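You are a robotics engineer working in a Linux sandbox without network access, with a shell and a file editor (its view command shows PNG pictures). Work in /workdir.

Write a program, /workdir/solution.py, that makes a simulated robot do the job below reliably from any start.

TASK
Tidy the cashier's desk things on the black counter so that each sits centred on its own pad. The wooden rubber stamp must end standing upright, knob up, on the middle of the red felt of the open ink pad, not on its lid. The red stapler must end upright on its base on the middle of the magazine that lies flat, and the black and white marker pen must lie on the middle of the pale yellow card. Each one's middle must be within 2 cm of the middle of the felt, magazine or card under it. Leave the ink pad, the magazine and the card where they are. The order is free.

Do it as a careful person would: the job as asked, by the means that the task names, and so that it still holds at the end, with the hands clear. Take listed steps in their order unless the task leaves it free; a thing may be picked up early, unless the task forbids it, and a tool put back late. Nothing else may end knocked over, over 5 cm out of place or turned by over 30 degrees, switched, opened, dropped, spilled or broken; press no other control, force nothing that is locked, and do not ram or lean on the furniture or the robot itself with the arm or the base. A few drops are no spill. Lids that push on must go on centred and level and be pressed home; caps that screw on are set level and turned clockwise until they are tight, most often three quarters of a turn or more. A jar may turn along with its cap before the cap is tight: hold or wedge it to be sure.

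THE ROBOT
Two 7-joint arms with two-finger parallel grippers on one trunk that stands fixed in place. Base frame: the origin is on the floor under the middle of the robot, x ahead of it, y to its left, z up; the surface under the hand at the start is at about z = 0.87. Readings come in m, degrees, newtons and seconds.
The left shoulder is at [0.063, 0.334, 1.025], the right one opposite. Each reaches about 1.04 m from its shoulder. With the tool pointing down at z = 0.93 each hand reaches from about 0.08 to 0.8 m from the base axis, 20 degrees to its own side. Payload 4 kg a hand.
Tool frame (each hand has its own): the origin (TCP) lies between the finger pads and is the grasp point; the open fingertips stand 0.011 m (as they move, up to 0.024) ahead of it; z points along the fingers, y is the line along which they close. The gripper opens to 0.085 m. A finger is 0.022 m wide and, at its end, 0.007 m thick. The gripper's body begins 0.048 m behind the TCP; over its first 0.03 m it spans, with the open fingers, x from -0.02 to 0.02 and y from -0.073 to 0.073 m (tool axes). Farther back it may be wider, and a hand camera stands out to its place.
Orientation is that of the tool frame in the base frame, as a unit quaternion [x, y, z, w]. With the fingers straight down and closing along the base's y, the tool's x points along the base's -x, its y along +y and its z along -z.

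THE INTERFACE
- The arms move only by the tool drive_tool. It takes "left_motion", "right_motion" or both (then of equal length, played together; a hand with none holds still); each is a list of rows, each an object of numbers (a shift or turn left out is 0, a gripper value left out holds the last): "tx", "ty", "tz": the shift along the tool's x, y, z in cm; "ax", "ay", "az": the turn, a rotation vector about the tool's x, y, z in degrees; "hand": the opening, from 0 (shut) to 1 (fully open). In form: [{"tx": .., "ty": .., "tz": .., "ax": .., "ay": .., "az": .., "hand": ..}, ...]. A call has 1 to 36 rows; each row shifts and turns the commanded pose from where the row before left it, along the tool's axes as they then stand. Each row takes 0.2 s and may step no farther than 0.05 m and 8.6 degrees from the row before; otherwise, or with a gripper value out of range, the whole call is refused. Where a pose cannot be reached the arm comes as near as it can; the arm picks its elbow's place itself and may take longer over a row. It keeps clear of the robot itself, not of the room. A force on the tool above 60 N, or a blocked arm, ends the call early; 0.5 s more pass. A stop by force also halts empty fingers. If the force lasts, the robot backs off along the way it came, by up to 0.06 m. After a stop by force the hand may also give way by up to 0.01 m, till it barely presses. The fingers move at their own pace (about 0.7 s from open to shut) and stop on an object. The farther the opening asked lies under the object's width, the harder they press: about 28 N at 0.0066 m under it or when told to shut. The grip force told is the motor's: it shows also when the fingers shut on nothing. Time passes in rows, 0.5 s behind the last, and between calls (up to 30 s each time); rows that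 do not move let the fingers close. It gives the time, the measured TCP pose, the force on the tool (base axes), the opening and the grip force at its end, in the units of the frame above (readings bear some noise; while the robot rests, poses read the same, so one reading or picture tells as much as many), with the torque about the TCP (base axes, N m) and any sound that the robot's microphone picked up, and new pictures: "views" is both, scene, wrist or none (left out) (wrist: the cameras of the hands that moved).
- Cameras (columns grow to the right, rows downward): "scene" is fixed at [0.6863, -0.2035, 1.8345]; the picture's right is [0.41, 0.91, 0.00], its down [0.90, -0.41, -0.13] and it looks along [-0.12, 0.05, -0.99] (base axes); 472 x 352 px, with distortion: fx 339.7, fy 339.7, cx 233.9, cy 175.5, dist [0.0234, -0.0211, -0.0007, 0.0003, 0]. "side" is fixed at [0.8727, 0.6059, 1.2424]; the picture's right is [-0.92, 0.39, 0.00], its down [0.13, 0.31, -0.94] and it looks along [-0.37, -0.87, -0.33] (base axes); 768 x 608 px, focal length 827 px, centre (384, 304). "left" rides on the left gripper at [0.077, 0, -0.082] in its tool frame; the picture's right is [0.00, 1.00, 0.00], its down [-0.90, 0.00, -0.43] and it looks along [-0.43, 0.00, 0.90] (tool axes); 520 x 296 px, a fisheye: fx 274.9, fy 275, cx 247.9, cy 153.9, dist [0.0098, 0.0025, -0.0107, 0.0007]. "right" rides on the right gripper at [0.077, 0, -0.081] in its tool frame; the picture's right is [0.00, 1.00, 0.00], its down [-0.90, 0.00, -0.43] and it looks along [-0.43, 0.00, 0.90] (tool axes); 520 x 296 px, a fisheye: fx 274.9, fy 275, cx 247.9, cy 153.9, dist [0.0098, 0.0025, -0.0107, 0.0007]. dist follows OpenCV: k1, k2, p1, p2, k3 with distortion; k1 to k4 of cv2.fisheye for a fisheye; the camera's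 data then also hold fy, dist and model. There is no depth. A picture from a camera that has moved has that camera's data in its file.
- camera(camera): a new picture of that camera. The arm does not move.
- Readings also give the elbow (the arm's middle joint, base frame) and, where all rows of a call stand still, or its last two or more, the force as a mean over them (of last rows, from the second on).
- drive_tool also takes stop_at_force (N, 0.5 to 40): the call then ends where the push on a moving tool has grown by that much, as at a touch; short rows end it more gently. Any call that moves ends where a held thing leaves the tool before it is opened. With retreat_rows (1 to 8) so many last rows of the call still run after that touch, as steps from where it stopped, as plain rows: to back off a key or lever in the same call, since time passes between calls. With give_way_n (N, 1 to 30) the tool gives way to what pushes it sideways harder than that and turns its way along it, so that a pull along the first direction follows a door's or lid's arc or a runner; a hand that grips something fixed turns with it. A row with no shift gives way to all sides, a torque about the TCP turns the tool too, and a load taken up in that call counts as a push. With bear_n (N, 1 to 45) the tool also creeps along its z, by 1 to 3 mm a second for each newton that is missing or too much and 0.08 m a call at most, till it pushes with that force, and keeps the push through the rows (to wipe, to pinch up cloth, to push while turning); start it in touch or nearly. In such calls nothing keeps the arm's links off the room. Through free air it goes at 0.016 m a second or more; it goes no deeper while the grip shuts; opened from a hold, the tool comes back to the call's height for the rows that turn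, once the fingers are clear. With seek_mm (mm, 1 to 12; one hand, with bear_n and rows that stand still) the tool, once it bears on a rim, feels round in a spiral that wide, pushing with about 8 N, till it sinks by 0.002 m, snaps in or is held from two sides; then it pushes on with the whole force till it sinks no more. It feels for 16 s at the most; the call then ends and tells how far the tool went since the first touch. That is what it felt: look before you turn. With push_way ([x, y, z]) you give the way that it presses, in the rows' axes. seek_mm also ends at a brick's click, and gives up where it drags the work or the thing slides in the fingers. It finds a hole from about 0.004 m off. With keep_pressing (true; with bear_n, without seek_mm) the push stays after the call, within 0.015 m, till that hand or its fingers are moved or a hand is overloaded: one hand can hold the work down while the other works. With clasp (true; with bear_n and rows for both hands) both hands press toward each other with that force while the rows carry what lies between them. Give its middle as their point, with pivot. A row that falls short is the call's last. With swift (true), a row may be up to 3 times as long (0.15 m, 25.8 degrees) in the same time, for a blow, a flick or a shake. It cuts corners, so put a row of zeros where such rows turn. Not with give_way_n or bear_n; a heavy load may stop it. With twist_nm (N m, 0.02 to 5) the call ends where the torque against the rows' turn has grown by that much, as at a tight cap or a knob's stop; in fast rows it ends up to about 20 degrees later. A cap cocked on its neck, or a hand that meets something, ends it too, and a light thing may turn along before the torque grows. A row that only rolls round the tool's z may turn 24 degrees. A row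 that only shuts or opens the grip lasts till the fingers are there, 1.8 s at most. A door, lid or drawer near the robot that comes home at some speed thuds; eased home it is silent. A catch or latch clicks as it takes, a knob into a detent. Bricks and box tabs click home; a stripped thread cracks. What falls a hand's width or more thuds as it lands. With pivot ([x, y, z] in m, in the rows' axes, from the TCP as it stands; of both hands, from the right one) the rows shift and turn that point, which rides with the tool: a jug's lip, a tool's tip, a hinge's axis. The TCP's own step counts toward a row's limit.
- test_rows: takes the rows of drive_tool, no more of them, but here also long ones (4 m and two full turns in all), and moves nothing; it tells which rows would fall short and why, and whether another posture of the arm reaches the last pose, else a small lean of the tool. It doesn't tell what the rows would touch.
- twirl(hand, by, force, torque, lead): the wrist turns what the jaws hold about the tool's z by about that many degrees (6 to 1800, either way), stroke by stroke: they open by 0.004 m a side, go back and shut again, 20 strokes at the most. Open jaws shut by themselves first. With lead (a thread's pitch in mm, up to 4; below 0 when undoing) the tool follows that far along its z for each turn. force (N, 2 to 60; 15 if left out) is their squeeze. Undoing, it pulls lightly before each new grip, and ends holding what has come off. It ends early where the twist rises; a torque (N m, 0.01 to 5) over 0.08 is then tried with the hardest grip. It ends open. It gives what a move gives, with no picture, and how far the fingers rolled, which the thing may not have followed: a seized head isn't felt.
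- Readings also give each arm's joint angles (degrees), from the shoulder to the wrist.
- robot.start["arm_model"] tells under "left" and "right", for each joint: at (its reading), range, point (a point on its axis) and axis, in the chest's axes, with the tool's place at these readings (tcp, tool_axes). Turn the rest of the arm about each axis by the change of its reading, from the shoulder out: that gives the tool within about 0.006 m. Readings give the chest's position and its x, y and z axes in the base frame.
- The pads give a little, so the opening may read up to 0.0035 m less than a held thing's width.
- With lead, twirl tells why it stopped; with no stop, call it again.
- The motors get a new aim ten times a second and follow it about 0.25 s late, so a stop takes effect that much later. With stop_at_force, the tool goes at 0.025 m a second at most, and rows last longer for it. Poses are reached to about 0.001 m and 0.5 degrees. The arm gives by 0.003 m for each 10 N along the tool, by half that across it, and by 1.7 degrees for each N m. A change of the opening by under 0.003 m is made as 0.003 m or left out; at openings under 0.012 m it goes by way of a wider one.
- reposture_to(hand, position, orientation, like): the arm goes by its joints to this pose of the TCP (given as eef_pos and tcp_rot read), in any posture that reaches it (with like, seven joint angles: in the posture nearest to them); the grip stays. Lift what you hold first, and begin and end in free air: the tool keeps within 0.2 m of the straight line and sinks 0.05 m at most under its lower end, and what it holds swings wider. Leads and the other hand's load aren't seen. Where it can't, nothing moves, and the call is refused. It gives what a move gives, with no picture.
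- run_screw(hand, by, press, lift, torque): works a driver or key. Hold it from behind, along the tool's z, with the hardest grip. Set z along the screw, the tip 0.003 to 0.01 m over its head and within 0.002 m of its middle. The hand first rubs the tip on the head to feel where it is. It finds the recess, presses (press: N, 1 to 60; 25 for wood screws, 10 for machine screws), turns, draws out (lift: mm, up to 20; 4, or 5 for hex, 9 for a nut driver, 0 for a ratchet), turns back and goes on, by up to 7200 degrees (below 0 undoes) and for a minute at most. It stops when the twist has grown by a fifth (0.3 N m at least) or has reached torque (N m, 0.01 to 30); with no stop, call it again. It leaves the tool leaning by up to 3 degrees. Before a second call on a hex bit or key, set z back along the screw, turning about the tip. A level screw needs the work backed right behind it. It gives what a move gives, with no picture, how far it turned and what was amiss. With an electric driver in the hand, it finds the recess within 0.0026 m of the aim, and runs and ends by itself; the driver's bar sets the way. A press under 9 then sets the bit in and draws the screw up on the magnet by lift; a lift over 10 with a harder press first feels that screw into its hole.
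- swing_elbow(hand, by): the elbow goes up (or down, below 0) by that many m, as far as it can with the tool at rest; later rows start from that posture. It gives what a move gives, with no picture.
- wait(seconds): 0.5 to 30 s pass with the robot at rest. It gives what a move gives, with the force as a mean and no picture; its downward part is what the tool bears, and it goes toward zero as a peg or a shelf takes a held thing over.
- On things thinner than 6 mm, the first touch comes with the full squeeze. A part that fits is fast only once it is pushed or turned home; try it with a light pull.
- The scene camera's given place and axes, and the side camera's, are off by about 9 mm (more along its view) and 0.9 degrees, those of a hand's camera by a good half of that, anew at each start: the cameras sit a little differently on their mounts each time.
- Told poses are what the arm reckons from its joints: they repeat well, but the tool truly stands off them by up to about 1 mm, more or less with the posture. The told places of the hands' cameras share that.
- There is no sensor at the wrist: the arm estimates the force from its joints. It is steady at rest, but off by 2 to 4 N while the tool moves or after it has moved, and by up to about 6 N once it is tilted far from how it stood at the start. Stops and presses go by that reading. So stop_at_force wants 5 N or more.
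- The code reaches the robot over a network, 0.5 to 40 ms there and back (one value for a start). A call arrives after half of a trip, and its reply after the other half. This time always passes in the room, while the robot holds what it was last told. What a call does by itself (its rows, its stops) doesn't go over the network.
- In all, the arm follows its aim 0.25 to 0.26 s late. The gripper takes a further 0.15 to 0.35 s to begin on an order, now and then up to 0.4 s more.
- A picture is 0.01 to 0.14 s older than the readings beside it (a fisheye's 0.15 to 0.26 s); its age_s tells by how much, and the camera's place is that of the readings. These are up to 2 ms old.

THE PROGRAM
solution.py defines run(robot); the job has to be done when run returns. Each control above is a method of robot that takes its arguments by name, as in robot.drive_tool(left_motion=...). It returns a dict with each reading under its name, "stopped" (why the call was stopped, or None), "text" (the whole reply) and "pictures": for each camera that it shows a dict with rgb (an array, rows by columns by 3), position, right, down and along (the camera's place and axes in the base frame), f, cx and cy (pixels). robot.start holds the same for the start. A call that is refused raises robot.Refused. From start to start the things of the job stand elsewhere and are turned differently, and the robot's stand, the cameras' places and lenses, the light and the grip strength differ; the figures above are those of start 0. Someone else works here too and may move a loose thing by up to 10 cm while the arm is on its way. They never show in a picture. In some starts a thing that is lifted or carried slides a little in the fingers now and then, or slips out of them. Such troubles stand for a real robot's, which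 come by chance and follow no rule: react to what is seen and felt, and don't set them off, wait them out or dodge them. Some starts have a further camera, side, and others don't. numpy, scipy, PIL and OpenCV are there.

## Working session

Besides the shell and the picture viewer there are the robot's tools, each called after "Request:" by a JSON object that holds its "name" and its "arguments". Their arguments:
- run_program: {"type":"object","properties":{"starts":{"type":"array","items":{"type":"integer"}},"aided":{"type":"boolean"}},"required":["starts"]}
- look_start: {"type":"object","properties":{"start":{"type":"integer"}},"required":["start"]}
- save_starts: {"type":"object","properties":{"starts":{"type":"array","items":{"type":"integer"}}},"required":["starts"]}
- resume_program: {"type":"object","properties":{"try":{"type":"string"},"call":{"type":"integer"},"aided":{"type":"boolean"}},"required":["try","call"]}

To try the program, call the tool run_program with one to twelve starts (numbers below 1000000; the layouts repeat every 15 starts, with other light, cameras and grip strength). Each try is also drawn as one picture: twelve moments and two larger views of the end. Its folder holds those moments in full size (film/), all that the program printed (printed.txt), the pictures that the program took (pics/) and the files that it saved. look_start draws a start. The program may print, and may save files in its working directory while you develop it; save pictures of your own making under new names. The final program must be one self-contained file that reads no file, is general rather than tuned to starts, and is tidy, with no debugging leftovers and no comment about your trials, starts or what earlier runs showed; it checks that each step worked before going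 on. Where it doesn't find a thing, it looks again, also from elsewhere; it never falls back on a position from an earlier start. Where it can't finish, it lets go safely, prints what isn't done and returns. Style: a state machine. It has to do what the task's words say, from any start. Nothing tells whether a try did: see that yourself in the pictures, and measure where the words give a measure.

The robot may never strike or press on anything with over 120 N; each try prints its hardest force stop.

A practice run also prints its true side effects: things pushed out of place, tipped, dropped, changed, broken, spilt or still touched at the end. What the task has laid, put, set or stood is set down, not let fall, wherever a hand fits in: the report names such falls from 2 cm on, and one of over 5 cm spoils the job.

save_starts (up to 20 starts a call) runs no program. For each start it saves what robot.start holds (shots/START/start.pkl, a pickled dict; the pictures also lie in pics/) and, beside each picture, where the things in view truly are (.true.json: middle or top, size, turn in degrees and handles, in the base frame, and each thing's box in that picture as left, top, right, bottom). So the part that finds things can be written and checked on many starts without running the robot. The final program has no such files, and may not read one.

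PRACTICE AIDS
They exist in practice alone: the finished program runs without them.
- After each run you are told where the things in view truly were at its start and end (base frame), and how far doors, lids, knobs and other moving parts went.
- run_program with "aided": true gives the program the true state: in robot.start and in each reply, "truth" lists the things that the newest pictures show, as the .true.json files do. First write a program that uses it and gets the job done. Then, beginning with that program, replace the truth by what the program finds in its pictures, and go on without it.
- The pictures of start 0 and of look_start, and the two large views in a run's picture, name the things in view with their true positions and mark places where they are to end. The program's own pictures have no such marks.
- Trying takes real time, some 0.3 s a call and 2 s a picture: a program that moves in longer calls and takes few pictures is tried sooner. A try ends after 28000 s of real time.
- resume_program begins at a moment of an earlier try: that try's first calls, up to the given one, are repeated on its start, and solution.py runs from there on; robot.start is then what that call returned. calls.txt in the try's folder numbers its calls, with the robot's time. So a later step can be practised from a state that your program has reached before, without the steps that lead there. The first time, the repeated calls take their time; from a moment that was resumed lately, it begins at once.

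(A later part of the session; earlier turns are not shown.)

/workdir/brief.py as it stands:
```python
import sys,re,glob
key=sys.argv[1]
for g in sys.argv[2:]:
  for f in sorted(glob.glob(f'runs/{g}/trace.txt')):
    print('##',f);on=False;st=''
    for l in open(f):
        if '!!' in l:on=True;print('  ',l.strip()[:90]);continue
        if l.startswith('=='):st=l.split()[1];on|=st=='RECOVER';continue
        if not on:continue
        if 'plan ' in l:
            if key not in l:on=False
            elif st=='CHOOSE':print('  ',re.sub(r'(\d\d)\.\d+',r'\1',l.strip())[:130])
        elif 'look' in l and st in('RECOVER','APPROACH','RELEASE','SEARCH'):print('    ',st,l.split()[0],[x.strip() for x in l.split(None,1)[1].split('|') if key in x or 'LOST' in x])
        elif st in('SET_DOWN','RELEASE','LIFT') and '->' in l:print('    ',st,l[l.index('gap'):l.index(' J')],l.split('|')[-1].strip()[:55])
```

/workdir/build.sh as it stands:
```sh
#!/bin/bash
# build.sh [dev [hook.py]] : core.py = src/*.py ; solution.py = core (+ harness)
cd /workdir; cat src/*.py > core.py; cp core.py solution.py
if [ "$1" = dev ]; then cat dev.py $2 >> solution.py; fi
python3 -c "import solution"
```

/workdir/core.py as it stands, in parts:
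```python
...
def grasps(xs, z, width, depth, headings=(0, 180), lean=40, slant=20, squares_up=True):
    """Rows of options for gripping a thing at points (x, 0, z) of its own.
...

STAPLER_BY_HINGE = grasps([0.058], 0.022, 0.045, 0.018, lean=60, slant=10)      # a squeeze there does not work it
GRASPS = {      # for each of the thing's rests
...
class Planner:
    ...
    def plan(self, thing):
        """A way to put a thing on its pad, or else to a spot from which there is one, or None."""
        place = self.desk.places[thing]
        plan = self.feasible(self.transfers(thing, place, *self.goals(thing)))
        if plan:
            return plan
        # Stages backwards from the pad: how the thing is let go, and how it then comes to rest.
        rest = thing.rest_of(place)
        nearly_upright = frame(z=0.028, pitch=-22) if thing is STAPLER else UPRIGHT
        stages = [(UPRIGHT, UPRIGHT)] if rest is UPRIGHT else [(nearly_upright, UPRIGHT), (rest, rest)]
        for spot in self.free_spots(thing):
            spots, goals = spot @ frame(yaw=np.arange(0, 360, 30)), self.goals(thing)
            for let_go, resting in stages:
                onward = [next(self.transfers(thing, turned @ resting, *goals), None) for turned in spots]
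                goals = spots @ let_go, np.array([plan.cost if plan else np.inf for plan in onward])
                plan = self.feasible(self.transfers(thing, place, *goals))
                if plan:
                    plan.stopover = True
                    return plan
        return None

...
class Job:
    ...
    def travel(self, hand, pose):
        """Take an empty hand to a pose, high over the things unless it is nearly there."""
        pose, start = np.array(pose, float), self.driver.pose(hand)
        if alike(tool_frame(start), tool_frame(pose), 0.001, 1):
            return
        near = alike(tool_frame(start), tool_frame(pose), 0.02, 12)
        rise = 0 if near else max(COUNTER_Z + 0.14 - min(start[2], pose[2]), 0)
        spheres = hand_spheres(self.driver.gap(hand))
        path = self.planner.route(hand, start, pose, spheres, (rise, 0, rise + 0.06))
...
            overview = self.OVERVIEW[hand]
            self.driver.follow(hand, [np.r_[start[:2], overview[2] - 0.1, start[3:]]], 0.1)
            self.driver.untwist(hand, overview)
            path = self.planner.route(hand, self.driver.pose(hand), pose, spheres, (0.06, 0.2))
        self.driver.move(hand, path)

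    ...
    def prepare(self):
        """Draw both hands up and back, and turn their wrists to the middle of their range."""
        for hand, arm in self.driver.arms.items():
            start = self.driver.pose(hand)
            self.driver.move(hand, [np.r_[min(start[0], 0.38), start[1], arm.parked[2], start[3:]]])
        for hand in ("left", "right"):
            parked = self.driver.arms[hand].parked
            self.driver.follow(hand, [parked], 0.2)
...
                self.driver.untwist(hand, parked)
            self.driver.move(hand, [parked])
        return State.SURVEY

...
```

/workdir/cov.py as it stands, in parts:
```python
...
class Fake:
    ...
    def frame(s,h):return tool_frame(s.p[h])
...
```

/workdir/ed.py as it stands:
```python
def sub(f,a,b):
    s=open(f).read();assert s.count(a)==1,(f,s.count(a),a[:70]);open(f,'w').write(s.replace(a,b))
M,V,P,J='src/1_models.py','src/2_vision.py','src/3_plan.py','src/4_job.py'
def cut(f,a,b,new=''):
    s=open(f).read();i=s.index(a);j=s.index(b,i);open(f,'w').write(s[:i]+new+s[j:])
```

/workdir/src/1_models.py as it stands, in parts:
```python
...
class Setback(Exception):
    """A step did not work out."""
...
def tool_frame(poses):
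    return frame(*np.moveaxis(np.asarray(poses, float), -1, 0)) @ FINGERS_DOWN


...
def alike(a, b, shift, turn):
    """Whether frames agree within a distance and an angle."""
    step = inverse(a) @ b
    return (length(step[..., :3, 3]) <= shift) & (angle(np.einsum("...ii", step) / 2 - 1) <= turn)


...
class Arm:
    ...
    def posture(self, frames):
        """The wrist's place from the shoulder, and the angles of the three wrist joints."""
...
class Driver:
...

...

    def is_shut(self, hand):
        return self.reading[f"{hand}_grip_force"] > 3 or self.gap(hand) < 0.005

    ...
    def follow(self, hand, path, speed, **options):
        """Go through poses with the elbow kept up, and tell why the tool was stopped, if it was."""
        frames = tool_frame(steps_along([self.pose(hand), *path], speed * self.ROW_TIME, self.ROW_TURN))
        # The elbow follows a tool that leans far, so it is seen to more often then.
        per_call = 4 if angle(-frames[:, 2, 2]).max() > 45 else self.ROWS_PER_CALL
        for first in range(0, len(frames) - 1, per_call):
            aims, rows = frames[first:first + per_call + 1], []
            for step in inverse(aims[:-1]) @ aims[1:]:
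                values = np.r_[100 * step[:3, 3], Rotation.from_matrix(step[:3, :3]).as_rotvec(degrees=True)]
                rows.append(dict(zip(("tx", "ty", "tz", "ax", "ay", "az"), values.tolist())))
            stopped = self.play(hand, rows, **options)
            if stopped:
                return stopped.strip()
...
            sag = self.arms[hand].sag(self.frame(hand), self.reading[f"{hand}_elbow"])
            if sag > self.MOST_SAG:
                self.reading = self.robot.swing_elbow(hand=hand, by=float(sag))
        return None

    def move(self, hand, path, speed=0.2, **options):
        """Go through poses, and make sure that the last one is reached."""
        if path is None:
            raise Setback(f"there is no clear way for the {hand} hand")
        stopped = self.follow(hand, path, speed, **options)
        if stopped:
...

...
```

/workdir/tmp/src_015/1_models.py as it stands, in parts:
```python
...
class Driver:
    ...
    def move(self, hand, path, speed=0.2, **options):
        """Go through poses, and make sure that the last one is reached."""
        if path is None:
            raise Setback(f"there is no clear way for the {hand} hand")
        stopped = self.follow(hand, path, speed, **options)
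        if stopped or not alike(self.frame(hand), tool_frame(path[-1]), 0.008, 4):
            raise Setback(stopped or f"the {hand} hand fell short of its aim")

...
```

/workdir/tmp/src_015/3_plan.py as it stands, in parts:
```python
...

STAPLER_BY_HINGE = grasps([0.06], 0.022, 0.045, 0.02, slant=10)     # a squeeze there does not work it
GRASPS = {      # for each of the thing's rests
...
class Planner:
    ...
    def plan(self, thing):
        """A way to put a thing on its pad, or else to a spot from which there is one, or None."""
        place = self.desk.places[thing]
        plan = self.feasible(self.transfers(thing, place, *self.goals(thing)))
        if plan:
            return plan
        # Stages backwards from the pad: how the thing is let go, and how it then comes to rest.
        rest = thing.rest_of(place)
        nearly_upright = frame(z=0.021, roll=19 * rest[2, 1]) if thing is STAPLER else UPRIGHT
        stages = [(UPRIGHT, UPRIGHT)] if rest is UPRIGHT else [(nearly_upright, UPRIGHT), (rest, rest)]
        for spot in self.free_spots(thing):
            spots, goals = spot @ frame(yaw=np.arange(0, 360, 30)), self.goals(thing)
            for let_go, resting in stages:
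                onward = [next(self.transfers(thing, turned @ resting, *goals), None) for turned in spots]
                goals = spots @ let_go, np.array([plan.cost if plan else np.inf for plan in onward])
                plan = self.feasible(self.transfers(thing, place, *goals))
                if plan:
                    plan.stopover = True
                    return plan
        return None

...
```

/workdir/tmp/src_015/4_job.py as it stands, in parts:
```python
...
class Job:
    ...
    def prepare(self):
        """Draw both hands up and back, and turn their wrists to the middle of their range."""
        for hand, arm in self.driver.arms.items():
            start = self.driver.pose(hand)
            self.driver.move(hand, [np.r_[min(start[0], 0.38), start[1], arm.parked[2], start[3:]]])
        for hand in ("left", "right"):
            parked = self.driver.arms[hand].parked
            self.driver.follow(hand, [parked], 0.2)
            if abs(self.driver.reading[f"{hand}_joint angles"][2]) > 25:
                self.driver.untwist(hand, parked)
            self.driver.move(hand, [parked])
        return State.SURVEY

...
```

```bash
cd /workdir && grep -n -B14 -A8 "arm was blocked" runs/015_start130/trace.txt | cut -c1-190 | head -40; python3 brief.py stapl '015_start130' '015_start135' | grep -E "SET_DOWN|RELEASE|plan|##" | cut -c1-150
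```

```text
176-   look34 stamp e1,-1,1 q98 s46 | stapl e2,-0,1 q100 s74 TIP90 true91 | marke e-3,1,1 q97 s77 | card e-0,-0,0 q99 s25 | magaz e0,2,0 q99 s86 | ink p e2,-1,0 q100 s49
177-   r 12 -> 0.5770 -0.0083 0.9084 127 0 -0 gap 0.0704 F 0.1 -0.3 0.3 J 14 54 -45 59 36 79 74 | [0.544, 0.044, 0.889] y-54.0 t91 foot 0.869 
178-   look35 stamp e1,-1,1 q98 s46 | stapl e2,-0,1 q98 s68 TIP90 true91 | marke e-3,1,1 q96 s77 | card e-0,-0,0 q99 s37 | magaz e0,2,0 q98 s89 | ink p e2,-1,0 q99 s49
179-   r 4 -> 0.5771 -0.0080 0.9088 126 0 -0 gap 0.0468 F 0.3 0.0 0.8 J 14 54 -45 59 36 79 74 | [0.545, 0.046, 0.889] y-53.0 t91 foot 0.869 
180-== LIFT t=308.4
181-   r 5 -> 0.5774 -0.0081 0.9442 126 0 -0 gap 0.0464 F -1.1 0.4 -2.8 J 15 52 -45 55 35 84 76 | [0.546, 0.046, 0.918] y-53.0 t91 foot 0.892 
182-   look36 stamp e1,-1,1 q98 s46 | marke e-3,1,1 q97 s77 | card e-0,-0,0 q99 s28 | magaz e0,2,0 q99 s88 | ink p e2,-1,0 q100 s49
183-== CARRY t=311.0
184-   r 4 -> 0.5605 -0.0249 0.9452 113 0 10 gap 0.0464 F 1.4 0.9 -2.6 J 18 56 -42 45 30 97 67 | [0.538, 0.033, 0.917] y-66.0 t80 foot 0.887 
185-   r 4 -> 0.5410 -0.0465 0.9465 97 -0 22 gap 0.0464 F 1.1 1.0 -1.8 J 16 61 -40 36 23 108 57 | [0.529, 0.014, 0.918] y-80.0 t69 foot 0.886 
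186-   r 4 -> 0.5213 -0.0673 0.9487 82 0 33 gap 0.0464 F 1.9 0.9 -4.0 J 10 63 -41 37 13 112 44 | [0.521, -0.005, 0.922] y-94.0 t57 foot 0.889 
187-   r 4 -> 0.5011 -0.0875 0.9499 66 0 45 gap 0.0464 F 2.5 0.3 -3.1 J -0 64 -45 46 3 107 32 | [0.512, -0.025, 0.925] y-108.0 t46 foot 0.893 
188-   r 4 -> 0.4918 -0.1010 0.9508 55 0 53 gap 0.0464 F 2.3 -0.5 -3.7 J -9 64 -46 55 -5 100 28 | [0.512, -0.04, 0.928] y-119.0 t37 foot 0.898 
189-   r 4 -> 0.5186 -0.1130 0.9525 39 0 64 gap 0.0464 F 2.5 -1.7 -3.1 J -17 68 -47 59 -15 95 24 | [0.552, -0.057, 0.934] y-133.0 t26 foot 0.906 
190:   r 3 -> 0.5253 -0.1147 0.9552 36 -0 67 gap 0.0464 F 0.8 -0.1 -3.6 J -20 68 -47 61 -17 92 24 | [0.562, -0.06, 0.938] y-137.0 t23 foot 0.912 stopped in row 3 (right hand): the arm was bl
191:   !! Setback('stopped in row 3 (right hand): the arm was blocked; the commanded pose is now the measured one')
192-== RECOVER t=320.4
193-   r 3 -> 0.5253 -0.1147 0.9551 36 -0 67 gap 0.0464 F 0.7 -0.2 -3.7 J -20 68 -47 61 -17 92 24 | [0.562, -0.06, 0.938] y-137.0 t23 foot 0.912 
194-   r 4 -> 0.5250 -0.1142 0.9477 36 -0 67 gap 0.0464 F 2.2 -1.0 -0.7 J -20 69 -47 61 -17 91 25 | [0.562, -0.06, 0.931] y-137.0 t24 foot 0.904 
195-   r 4 -> 0.5249 -0.1147 0.9380 36 -0 67 gap 0.0464 F 2.1 -0.9 -2.5 J -20 69 -47 61 -17 91 26 | [0.561, -0.06, 0.921] y-137.0 t23 foot 0.895 
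196:   r 4 -> 0.5256 -0.1151 0.9305 36 0 67 gap 0.0464 F 2.5 0.1 -3.4 J -20 70 -46 61 -16 91 26 | [0.562, -0.061, 0.913] y-137.0 t23 foot 0.887 stopped in row 4 (right hand): the arm was blo
197-   r 2 -> 0.5253 -0.1149 0.9346 36 0 67 gap 0.0464 F 3.1 0.2 -4.3 J -20 70 -47 61 -17 91 26 | [0.562, -0.061, 0.917] y-137.0 t23 foot 0.891 
198-   r 4 -> 0.5249 -0.1142 0.9275 36 -0 67 gap 0.0464 F 2.6 -0.9 -2.4 J -20 70 -46 61 -16 90 26 | [0.562, -0.06, 0.91] y-137.0 t23 foot 0.884 
199-   r 4 -> 0.5253 -0.1145 0.9178 36 -0 67 gap 0.0464 F 1.9 -1.6 -1.7 J -20 71 -46 61 -16 90 27 | [0.562, -0.06, 0.901] y-137.0 t23 foot 0.874 
200-   r 4 -> 0.5251 -0.1150 0.9100 36 -1 67 gap 0.0464 F 0.2 -0.7 1.4 J -20 72 -46 61 -16 89 28 | [0.562, -0.06, 0.894] y-137.0 t23 foot 0.869 
201-   r 3 -> 0.5253 -0.1154 0.9099 36 -1 67 gap 0.0464 F 1.5 -0.1 -0.9 J -20 72 -46 61 -16 90 29 | [0.562, -0.06, 0.894] y-137.0 t23 foot 0.869 stopped in row 3 (right hand): the force on t
202-   r 4 -> 0.5245 -0.1128 0.9142 36 -0 67 gap 0.0588 F 1.0 3.1 6.3 J -20 71 -46 62 -16 89 27 | [0.538, -0.045, 0.889] y-131.0 t91 foot 0.869 
203-   r 4 -> 0.5507 -0.1507 0.9276 35 -0 67 gap 0.0608 F 1.7 -0.2 -1.0 J -20 73 -45 53 -16 98 26 | [0.538, -0.045, 0.889] y-131.0 t91 foot 0.869 
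204-   r 3 -> 0.5680 -0.1752 0.9410 35 -0 67 gap 0.0608 F 0.8 -0.4 -0.6 J -20 74 -45 45 -15 104 25 | [0.538, -0.045, 0.889] y-131.0 t91 foot 0.869 
## runs/015_start130/trace.txt
   plan stapler left pick 0.373 -0.148 0.926 -89 -8.000 -0.000 gap 0.052 set 0.710 0.132 0.933 -0.317 -8.000 -0.000 cost 2.68 stop Fa
   plan stapler left pick 0.623 -0.022 0.909 -55 -10 -0.000 gap 0.071 set 0.635 -0.098 0.918 -20 -3.241 -71 cost 4.15 stop True cpu 2
   plan stapler left pick 0.572 -0.006 0.909 -53 -10 -0.000 gap 0.071 set 0.635 -0.098 0.918 -20 -3.241 -71 cost 4.03 stop True cpu 2
   plan stapler right pick 0.492 -0.091 0.909 50 0.000 -0.000 gap 0.071 set 0.534 -0.120 0.918 30 0.000 71 cost 4.03 stop True cpu 2.
     SET_DOWN gap 0.0468 F 2.9 -1.3 -2.5 [0.577, -0.073, 0.931] y-148.0 t21 foot 0.91
     SET_DOWN gap 0.0468 F 1.5 -0.9 -2.0 [0.578, -0.074, 0.923] y-149.0 t21 foot 0.901
     SET_DOWN gap 0.0468 F 3.5 -1.3 -2.5 [0.578, -0.074, 0.913] y-149.0 t21 foot 0.891
     SET_DOWN gap 0.0468 F 2.1 -1.0 -2.1 [0.578, -0.074, 0.904] y-149.0 t21 foot 0.882
     SET_DOWN gap 0.0468 F 1.6 -1.2 -2.0 [0.578, -0.074, 0.904] y-149.0 t21 foot 0.882
     RELEASE gap 0.0604 F 1.5 -0.7 2.3 [0.554, -0.046, 0.889] y-147.0 t91 foot 0.869
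     RELEASE gap 0.0612 F 1.7 -0.3 -1.9 [0.554, -0.046, 0.889] y-147.0 t91 foot 0.869
     RELEASE gap 0.0612 F 1.9 0.0 -1.0 [0.554, -0.046, 0.889] y-147.0 t91 foot 0.869
     RELEASE look43 ['stapl LOST']
   plan stapler right pick 0.498 -0.081 0.909 36 -10 -0.000 gap 0.071 set 0.517 -0.091 0.918 -9.465 -3.241 71 cost 4.18 stop True cpu
     SET_DOWN gap 0.0464 F 0.5 -1.0 -3.9 [0.58, -0.07, 0.93] y-176.0 t20 foot 0.907
     SET_DOWN gap 0.0464 F 0.0 -1.7 -2.8 [0.58, -0.07, 0.921] y-176.0 t20 foot 0.898
     SET_DOWN gap 0.0464 F 0.0 -1.1 -2.5 [0.581, -0.07, 0.912] y-176.0 t20 foot 0.889
     SET_DOWN gap 0.0464 F 0.0 -2.3 -2.8 [0.581, -0.069, 0.903] y-176.0 t20 foot 0.88
     SET_DOWN gap 0.0464 F 0.0 -1.2 -2.2 [0.581, -0.069, 0.901] y-176.0 t20 foot 0.877
     RELEASE gap 0.0600 F 1.3 0.7 2.1 [0.571, -0.039, 0.889] y-162.0 t91 foot 0.869
     RELEASE gap 0.0608 F 1.1 -0.6 -0.8 [0.571, -0.039, 0.889] y-162.0 t91 foot 0.869
     RELEASE gap 0.0608 F 0.9 -1.1 -1.4 [0.571, -0.039, 0.889] y-162.0 t91 foot 0.869
     RELEASE look50 ['stapl LOST']
   plan stapler left pick 0.616 -0.001 0.909 -145 10 -0.000 gap 0.071 set 0.537 -0.042 0.918 -39 3.241 -71 cost 4.37 stop True cpu 2.
     SET_DOWN gap 0.0404 F 0.9 -1.0 -0.7 [0.563, -0.034, 0.917] y168.0 t23 foot 0.874
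     SET_DOWN gap 0.0404 F 2.7 -0.7 0.0 [0.564, -0.035, 0.909] y168.0 t23 foot 0.867
     SET_DOWN gap 0.0404 F 0.5 -1.5 -1.3 [0.561, -0.034, 0.905] y169.0 t20 foot 0.868 stopped in
     SET_DOWN gap 0.0404 F 1.5 -0.9 -4.5 [0.561, -0.035, 0.907] y169.0 t21 foot 0.869
     SET_DOWN gap 0.0404 F 2.2 -3.2 -2.4 [0.561, -0.035, 0.905] y169.0 t20 foot 0.868 stopped in
     RELEASE gap 0.0552 F 1.5 -1.4 -1.0 [0.563, -0.037, 0.902] y167.0 t18 foot 0.868
     RELEASE gap 0.0544 F 2.0 -0.8 -0.7 [0.577, -0.067, 0.909] y152.0 t20 foot 0.868
     RELEASE gap 0.0544 F 3.1 -1.1 -2.7 [0.586, -0.087, 0.913] y144.0 t23 foot 0.868 stopped in
     RELEASE look58 ['stapl LOST']
   plan stapler left pick 0.592 -0.097 0.926 -35 -8.000 -0.000 gap 0.062 set 0.721 0.134 0.933 -31 -8.000 -0.000 cost 0.96 stop False
     SET_DOWN gap 0.0356 F -1.3 1.6 -0.3 [0.725, 0.131, 0.893] y148.0 t0 foot 0.877
     RELEASE gap 0.0496 F -0.8 1.0 -1.2 [0.725, 0.131, 0.893] y148.0 t0 foot 0.877
     RELEASE gap 0.0496 F 1.6 0.1 -1.1 [0.725, 0.131, 0.893] y148.0 t0 foot 0.877
     RELEASE look65 ['stapl e1,1,-0 q97 s100']
## runs/015_start135/trace.txt
   plan stapler right pick 0.592 0.056 0.916 -51 0.000 -0.000 gap 0.071 set 0.546 -0.240 0.918 -210 0.000 -71 cost 5.05 stop True cpu
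     SET_DOWN gap 0.0459 F -0.2 -0.6 -1.5 [0.501, -0.193, 0.932] y-30.0 t21 foot 0.909
     SET_DOWN gap 0.0459 F 1.3 -0.8 -2.4 [0.501, -0.193, 0.923] y-30.0 t21 foot 0.901
     SET_DOWN gap 0.0459 F 1.5 -1.6 -2.1 [0.501, -0.194, 0.914] y-30.0 t21 foot 0.892
     SET_DOWN gap 0.0459 F 0.0 -0.3 -0.5 [0.501, -0.194, 0.905] y-30.0 t21 foot 0.883
     SET_DOWN gap 0.0459 F 0.5 -2.0 -1.3 [0.501, -0.194, 0.902] y-30.0 t21 foot 0.879
     RELEASE gap 0.0597 F 0.0 0.5 2.9 [0.524, -0.177, 0.889] y-40.0 t91 foot 0.869
     RELEASE gap 0.0600 F -0.6 -0.8 -1.4 [0.524, -0.177, 0.889] y-40.0 t91 foot 0.869
     RELEASE gap 0.0600 F 0.1 0.1 -1.5 [0.524, -0.177, 0.889] y-40.0 t91 foot 0.869
     RELEASE look22 ['stapl LOST']
   plan stapler right pick 0.493 -0.128 0.908 -53 20 -0.000 gap 0.071 set 0.449 -0.183 0.918 -11 6.393 72 cost 5.31 stop True cpu 2.4
   plan stapler right pick 0.479 -0.230 0.909 138 0.000 -0.000 gap 0.071 set 0.520 -0.142 0.918 60 0.000 -71 cost 4.67 stop True cpu 
```

```bash
cd /workdir && mkdir -p tmp/src_015 && cp src/*.py tmp/src_015/ && python3 - <<'E'
from ed import *
sub(M,'''            if stopped:
                return stopped.strip()
            sag =''','''            if stopped:
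                return stopped.strip()
            if not alike(self.frame(hand), aims[-1], 0.008, 4):
                return f"the {hand} hand fell short of its aim"
            sag =''')
sub(M,'''        if stopped or not alike(self.frame(hand), tool_frame(path[-1]), 0.008, 4):
            raise Setback(stopped or f"the {hand} hand fell short of its aim")''','''        if stopped:
            raise Setback(stopped)''')
sub(M,'''    def is_shut(self, hand):''','''    def twist(self, hand):
        """How far the upper arm is turned out of the arm's plain posture."""
        return abs(self.reading[f"{hand}_joint angles"][2])

    def is_shut(self, hand):''')
sub(J,'''if abs(self.driver.reading[f"{hand}_joint angles"][2]) > 25:''','''if self.driver.twist(hand) > 25:''')
sub(J,'''        if path is None:
            overview''','''        if path is None or self.driver.twist(hand) > 100:
            overview''')
sub(P,"STAPLER_BY_HINGE = grasps([0.06], 0.022, 0.045, 0.02, slant=10)     #","STAPLER_BY_HINGE = grasps([0.058], 0.022, 0.045, 0.018, lean=60, slant=10)      #")
sub(P,"frame(z=0.021, roll=19 * rest[2, 1])","frame(z=0.028, pitch=-22)")
E
./build.sh dev && python3 cov.py side 4 | head -12; grep -n "RECOVER\|look16" runs/015_start132/trace.txt | head -3; head -3 runs/015_start132/calls.txt; for s in 130 132 135; do grep -m1 -A12 "== RECOVER" <(awk '/plan stapler/{a=1} a&&/LIFT/{b=1} b' runs/015_start$s/trace.txt) | grep "==" ; done
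```

```text
stapler {'stop HIGH stop ok': 30, 'HIGH stop ok': 25, 'stop stop stop stop LOOP': 5}
cpu max 22.405117034
0 012_start100 stapler stop HIGH stop ok [ 0.596  0.004 15.463]
1 012_start100 stapler stop HIGH stop ok [  0.613   0.025 327.722]
2 012_start100 stapler HIGH stop ok [  0.445  -0.152 102.506]
3 012_start100 stapler HIGH stop ok [  0.573  -0.019 192.689]
4 012_start101 stapler HIGH stop ok [  0.642  -0.183 212.86 ]
5 012_start101 stapler stop HIGH stop ok [  0.699   0.122 131.09 ]
6 012_start101 stapler HIGH stop ok [  0.516  -0.364 206.508]
7 012_start101 stapler HIGH stop ok [  0.587  -0.185 124.93 ]
8 012_start102 stapler stop stop stop stop LOOP [  0.628  -0.232 203.354]
9 012_start102 stapler HIGH stop ok [  0.59   -0.302 217.405]
74:== RECOVER t=141.0
83:   look16 stamp e0,1,0 q96 s47 | stapl e0,-1,1 q99 s100 TIP90 true91 | marke e-1,-1,0 q95 s75 | card e1,-1,0 q100 s97 | magaz e-1,1,0 q99 s100 | ink p e1,1,0 q100 s48
455:== RECOVER t=654.9
1 1.4 s drive_tool
2 2.8 s drive_tool
3 8.8 s drive_tool
== RECOVER t=166.3
== CHOOSE t=189.0
== APPROACH t=189.0
== RECOVER t=141.0
== CHOOSE t=153.5
== APPROACH t=153.5
== RECOVER t=136.1
== CHOOSE t=151.2
```

```bash
cd /workdir && grep " 153.5 s" runs/015_start132/calls.txt; grep " 189.0 s" runs/015_start130/calls.txt; grep " 151.2 s" runs/015_start135/calls.txt; grep " 173.5 s" runs/015_start134/calls.txt
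```

```text
68 153.5 s drive_tool
81 189.0 s drive_tool
68 151.2 s drive_tool
86 173.5 s drive_tool
```

Request:
{"name": "resume_program", "arguments": {"try": "015_start132", "call": 68, "aided": true}}

```text
start 132: the program ran to its end; ended at 534 s after 163 calls; force stops 0; side effects: none; picture: runs/016_start132/film.png
truly, at the start (base frame, m): rubber stamp middle [0.79, -0.139, 0.909], turned 90.0 degrees; ink pad top [0.716, -0.37, 0.884], turned 90.0 degrees; stapler middle [0.534, -0.435, 0.886], turned 90.0 degrees; ruttlemay magazine middle [0.73, 0.08, 0.873], turned 90.0 degrees; marker pen middle [0.631, -0.134, 0.879], turned 90.0 degrees; rain check card middle [0.398, -0.238, 0.87], turned 98.0 degrees; stapler arm middle [0.534, -0.434, 0.911], turned to -0.0 degrees (shut 0.0, open 9.0); lid middle [0.445, -0.665, 1.123], turned -170.0 degrees; pineapple middle [0.57, -0.6, 1.005], turned 90.0 degrees; buttermilk bottle middle [0.445, -0.665, 0.999], turned -170.0 degrees; ink pad middle [0.68, -0.37, 0.878], turned 90.0 degrees
truly, at the end (base frame, m): rubber stamp middle [0.716, -0.37, 0.923], turned 91.0 degrees; ink pad top [0.716, -0.37, 0.884], turned 90.0 degrees; stapler middle [0.731, 0.08, 0.893], turned -180.0 degrees; ruttlemay magazine middle [0.73, 0.08, 0.873], turned 90.0 degrees; marker pen middle [0.401, -0.235, 0.879], turned 98.0 degrees; rain check card middle [0.398, -0.238, 0.87], turned 98.0 degrees; stapler arm middle [0.73, 0.08, 0.918], turned to -0.0 degrees (shut 0.0, open 9.0); lid middle [0.445, -0.665, 1.123], turned -170.0 degrees; buttermilk bottle middle [0.445, -0.665, 0.999], turned -170.0 degrees; pineapple middle [0.57, -0.6, 1.005], turned 90.0 degrees
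truly, parts that move: stapler arm turns from 0 (shut) to 9 (open) degrees: -0 at the start, -0 to -0 on the way, -0 at the end
done: the stamp is 3 mm from the middle of the ink pad
done: the stapler is 1 mm from the middle of the magazine
done: the marker is 1 mm from the middle of the card
```

Request:
{"name": "resume_program", "arguments": {"try": "015_start135", "call": 68, "aided": true}}

```text
start 135: the program ran to its end; ended at 528 s after 186 calls; force stops 0; side effects: none; picture: runs/017_start135/film.png
truly, at the start (base frame, m): rubber stamp middle [0.807, -0.356, 0.909], turned 90.0 degrees; ink pad top [0.716, -0.37, 0.884], turned 90.0 degrees; stapler middle [0.527, -0.255, 0.886], turned 90.0 degrees; ruttlemay magazine middle [0.73, 0.08, 0.873], turned 90.0 degrees; marker pen middle [0.51, -0.024, 0.879], turned 90.0 degrees; rain check card middle [0.672, -0.202, 0.87], turned -151.0 degrees; stapler arm middle [0.527, -0.253, 0.911], turned to -0.0 degrees (shut 0.0, open 9.0); lid middle [0.445, -0.665, 1.123], turned -170.0 degrees; buttermilk bottle middle [0.445, -0.665, 0.999], turned -170.0 degrees; pineapple middle [0.57, -0.6, 1.005], turned 90.0 degrees
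truly, at the end (base frame, m): rubber stamp middle [0.717, -0.371, 0.923], turned 88.0 degrees; ink pad top [0.716, -0.37, 0.884], turned 90.0 degrees; stapler middle [0.724, 0.095, 0.893], turned 28.0 degrees; ruttlemay magazine middle [0.727, 0.1, 0.873], turned 88.0 degrees; marker pen middle [0.674, -0.203, 0.879], turned 29.0 degrees; rain check card middle [0.672, -0.202, 0.87], turned -151.0 degrees; ink pad middle [0.68, -0.37, 0.878], turned 90.0 degrees; pineapple middle [0.57, -0.6, 1.005], turned 90.0 degrees; lid middle [0.445, -0.665, 1.123], turned -170.0 degrees
truly, parts that move: stapler arm turns from 0 (shut) to 9 (open) degrees: -0 at the start, -0 to 9 on the way, -0 at the end
GRIP: the fingers did not shut on the stapler
GRIP: the stapler is no longer where it was
done: the stamp is 5 mm from the middle of the ink pad
done: the stapler is 4 mm from the middle of the magazine
done: the marker is 1 mm from the middle of the card
```

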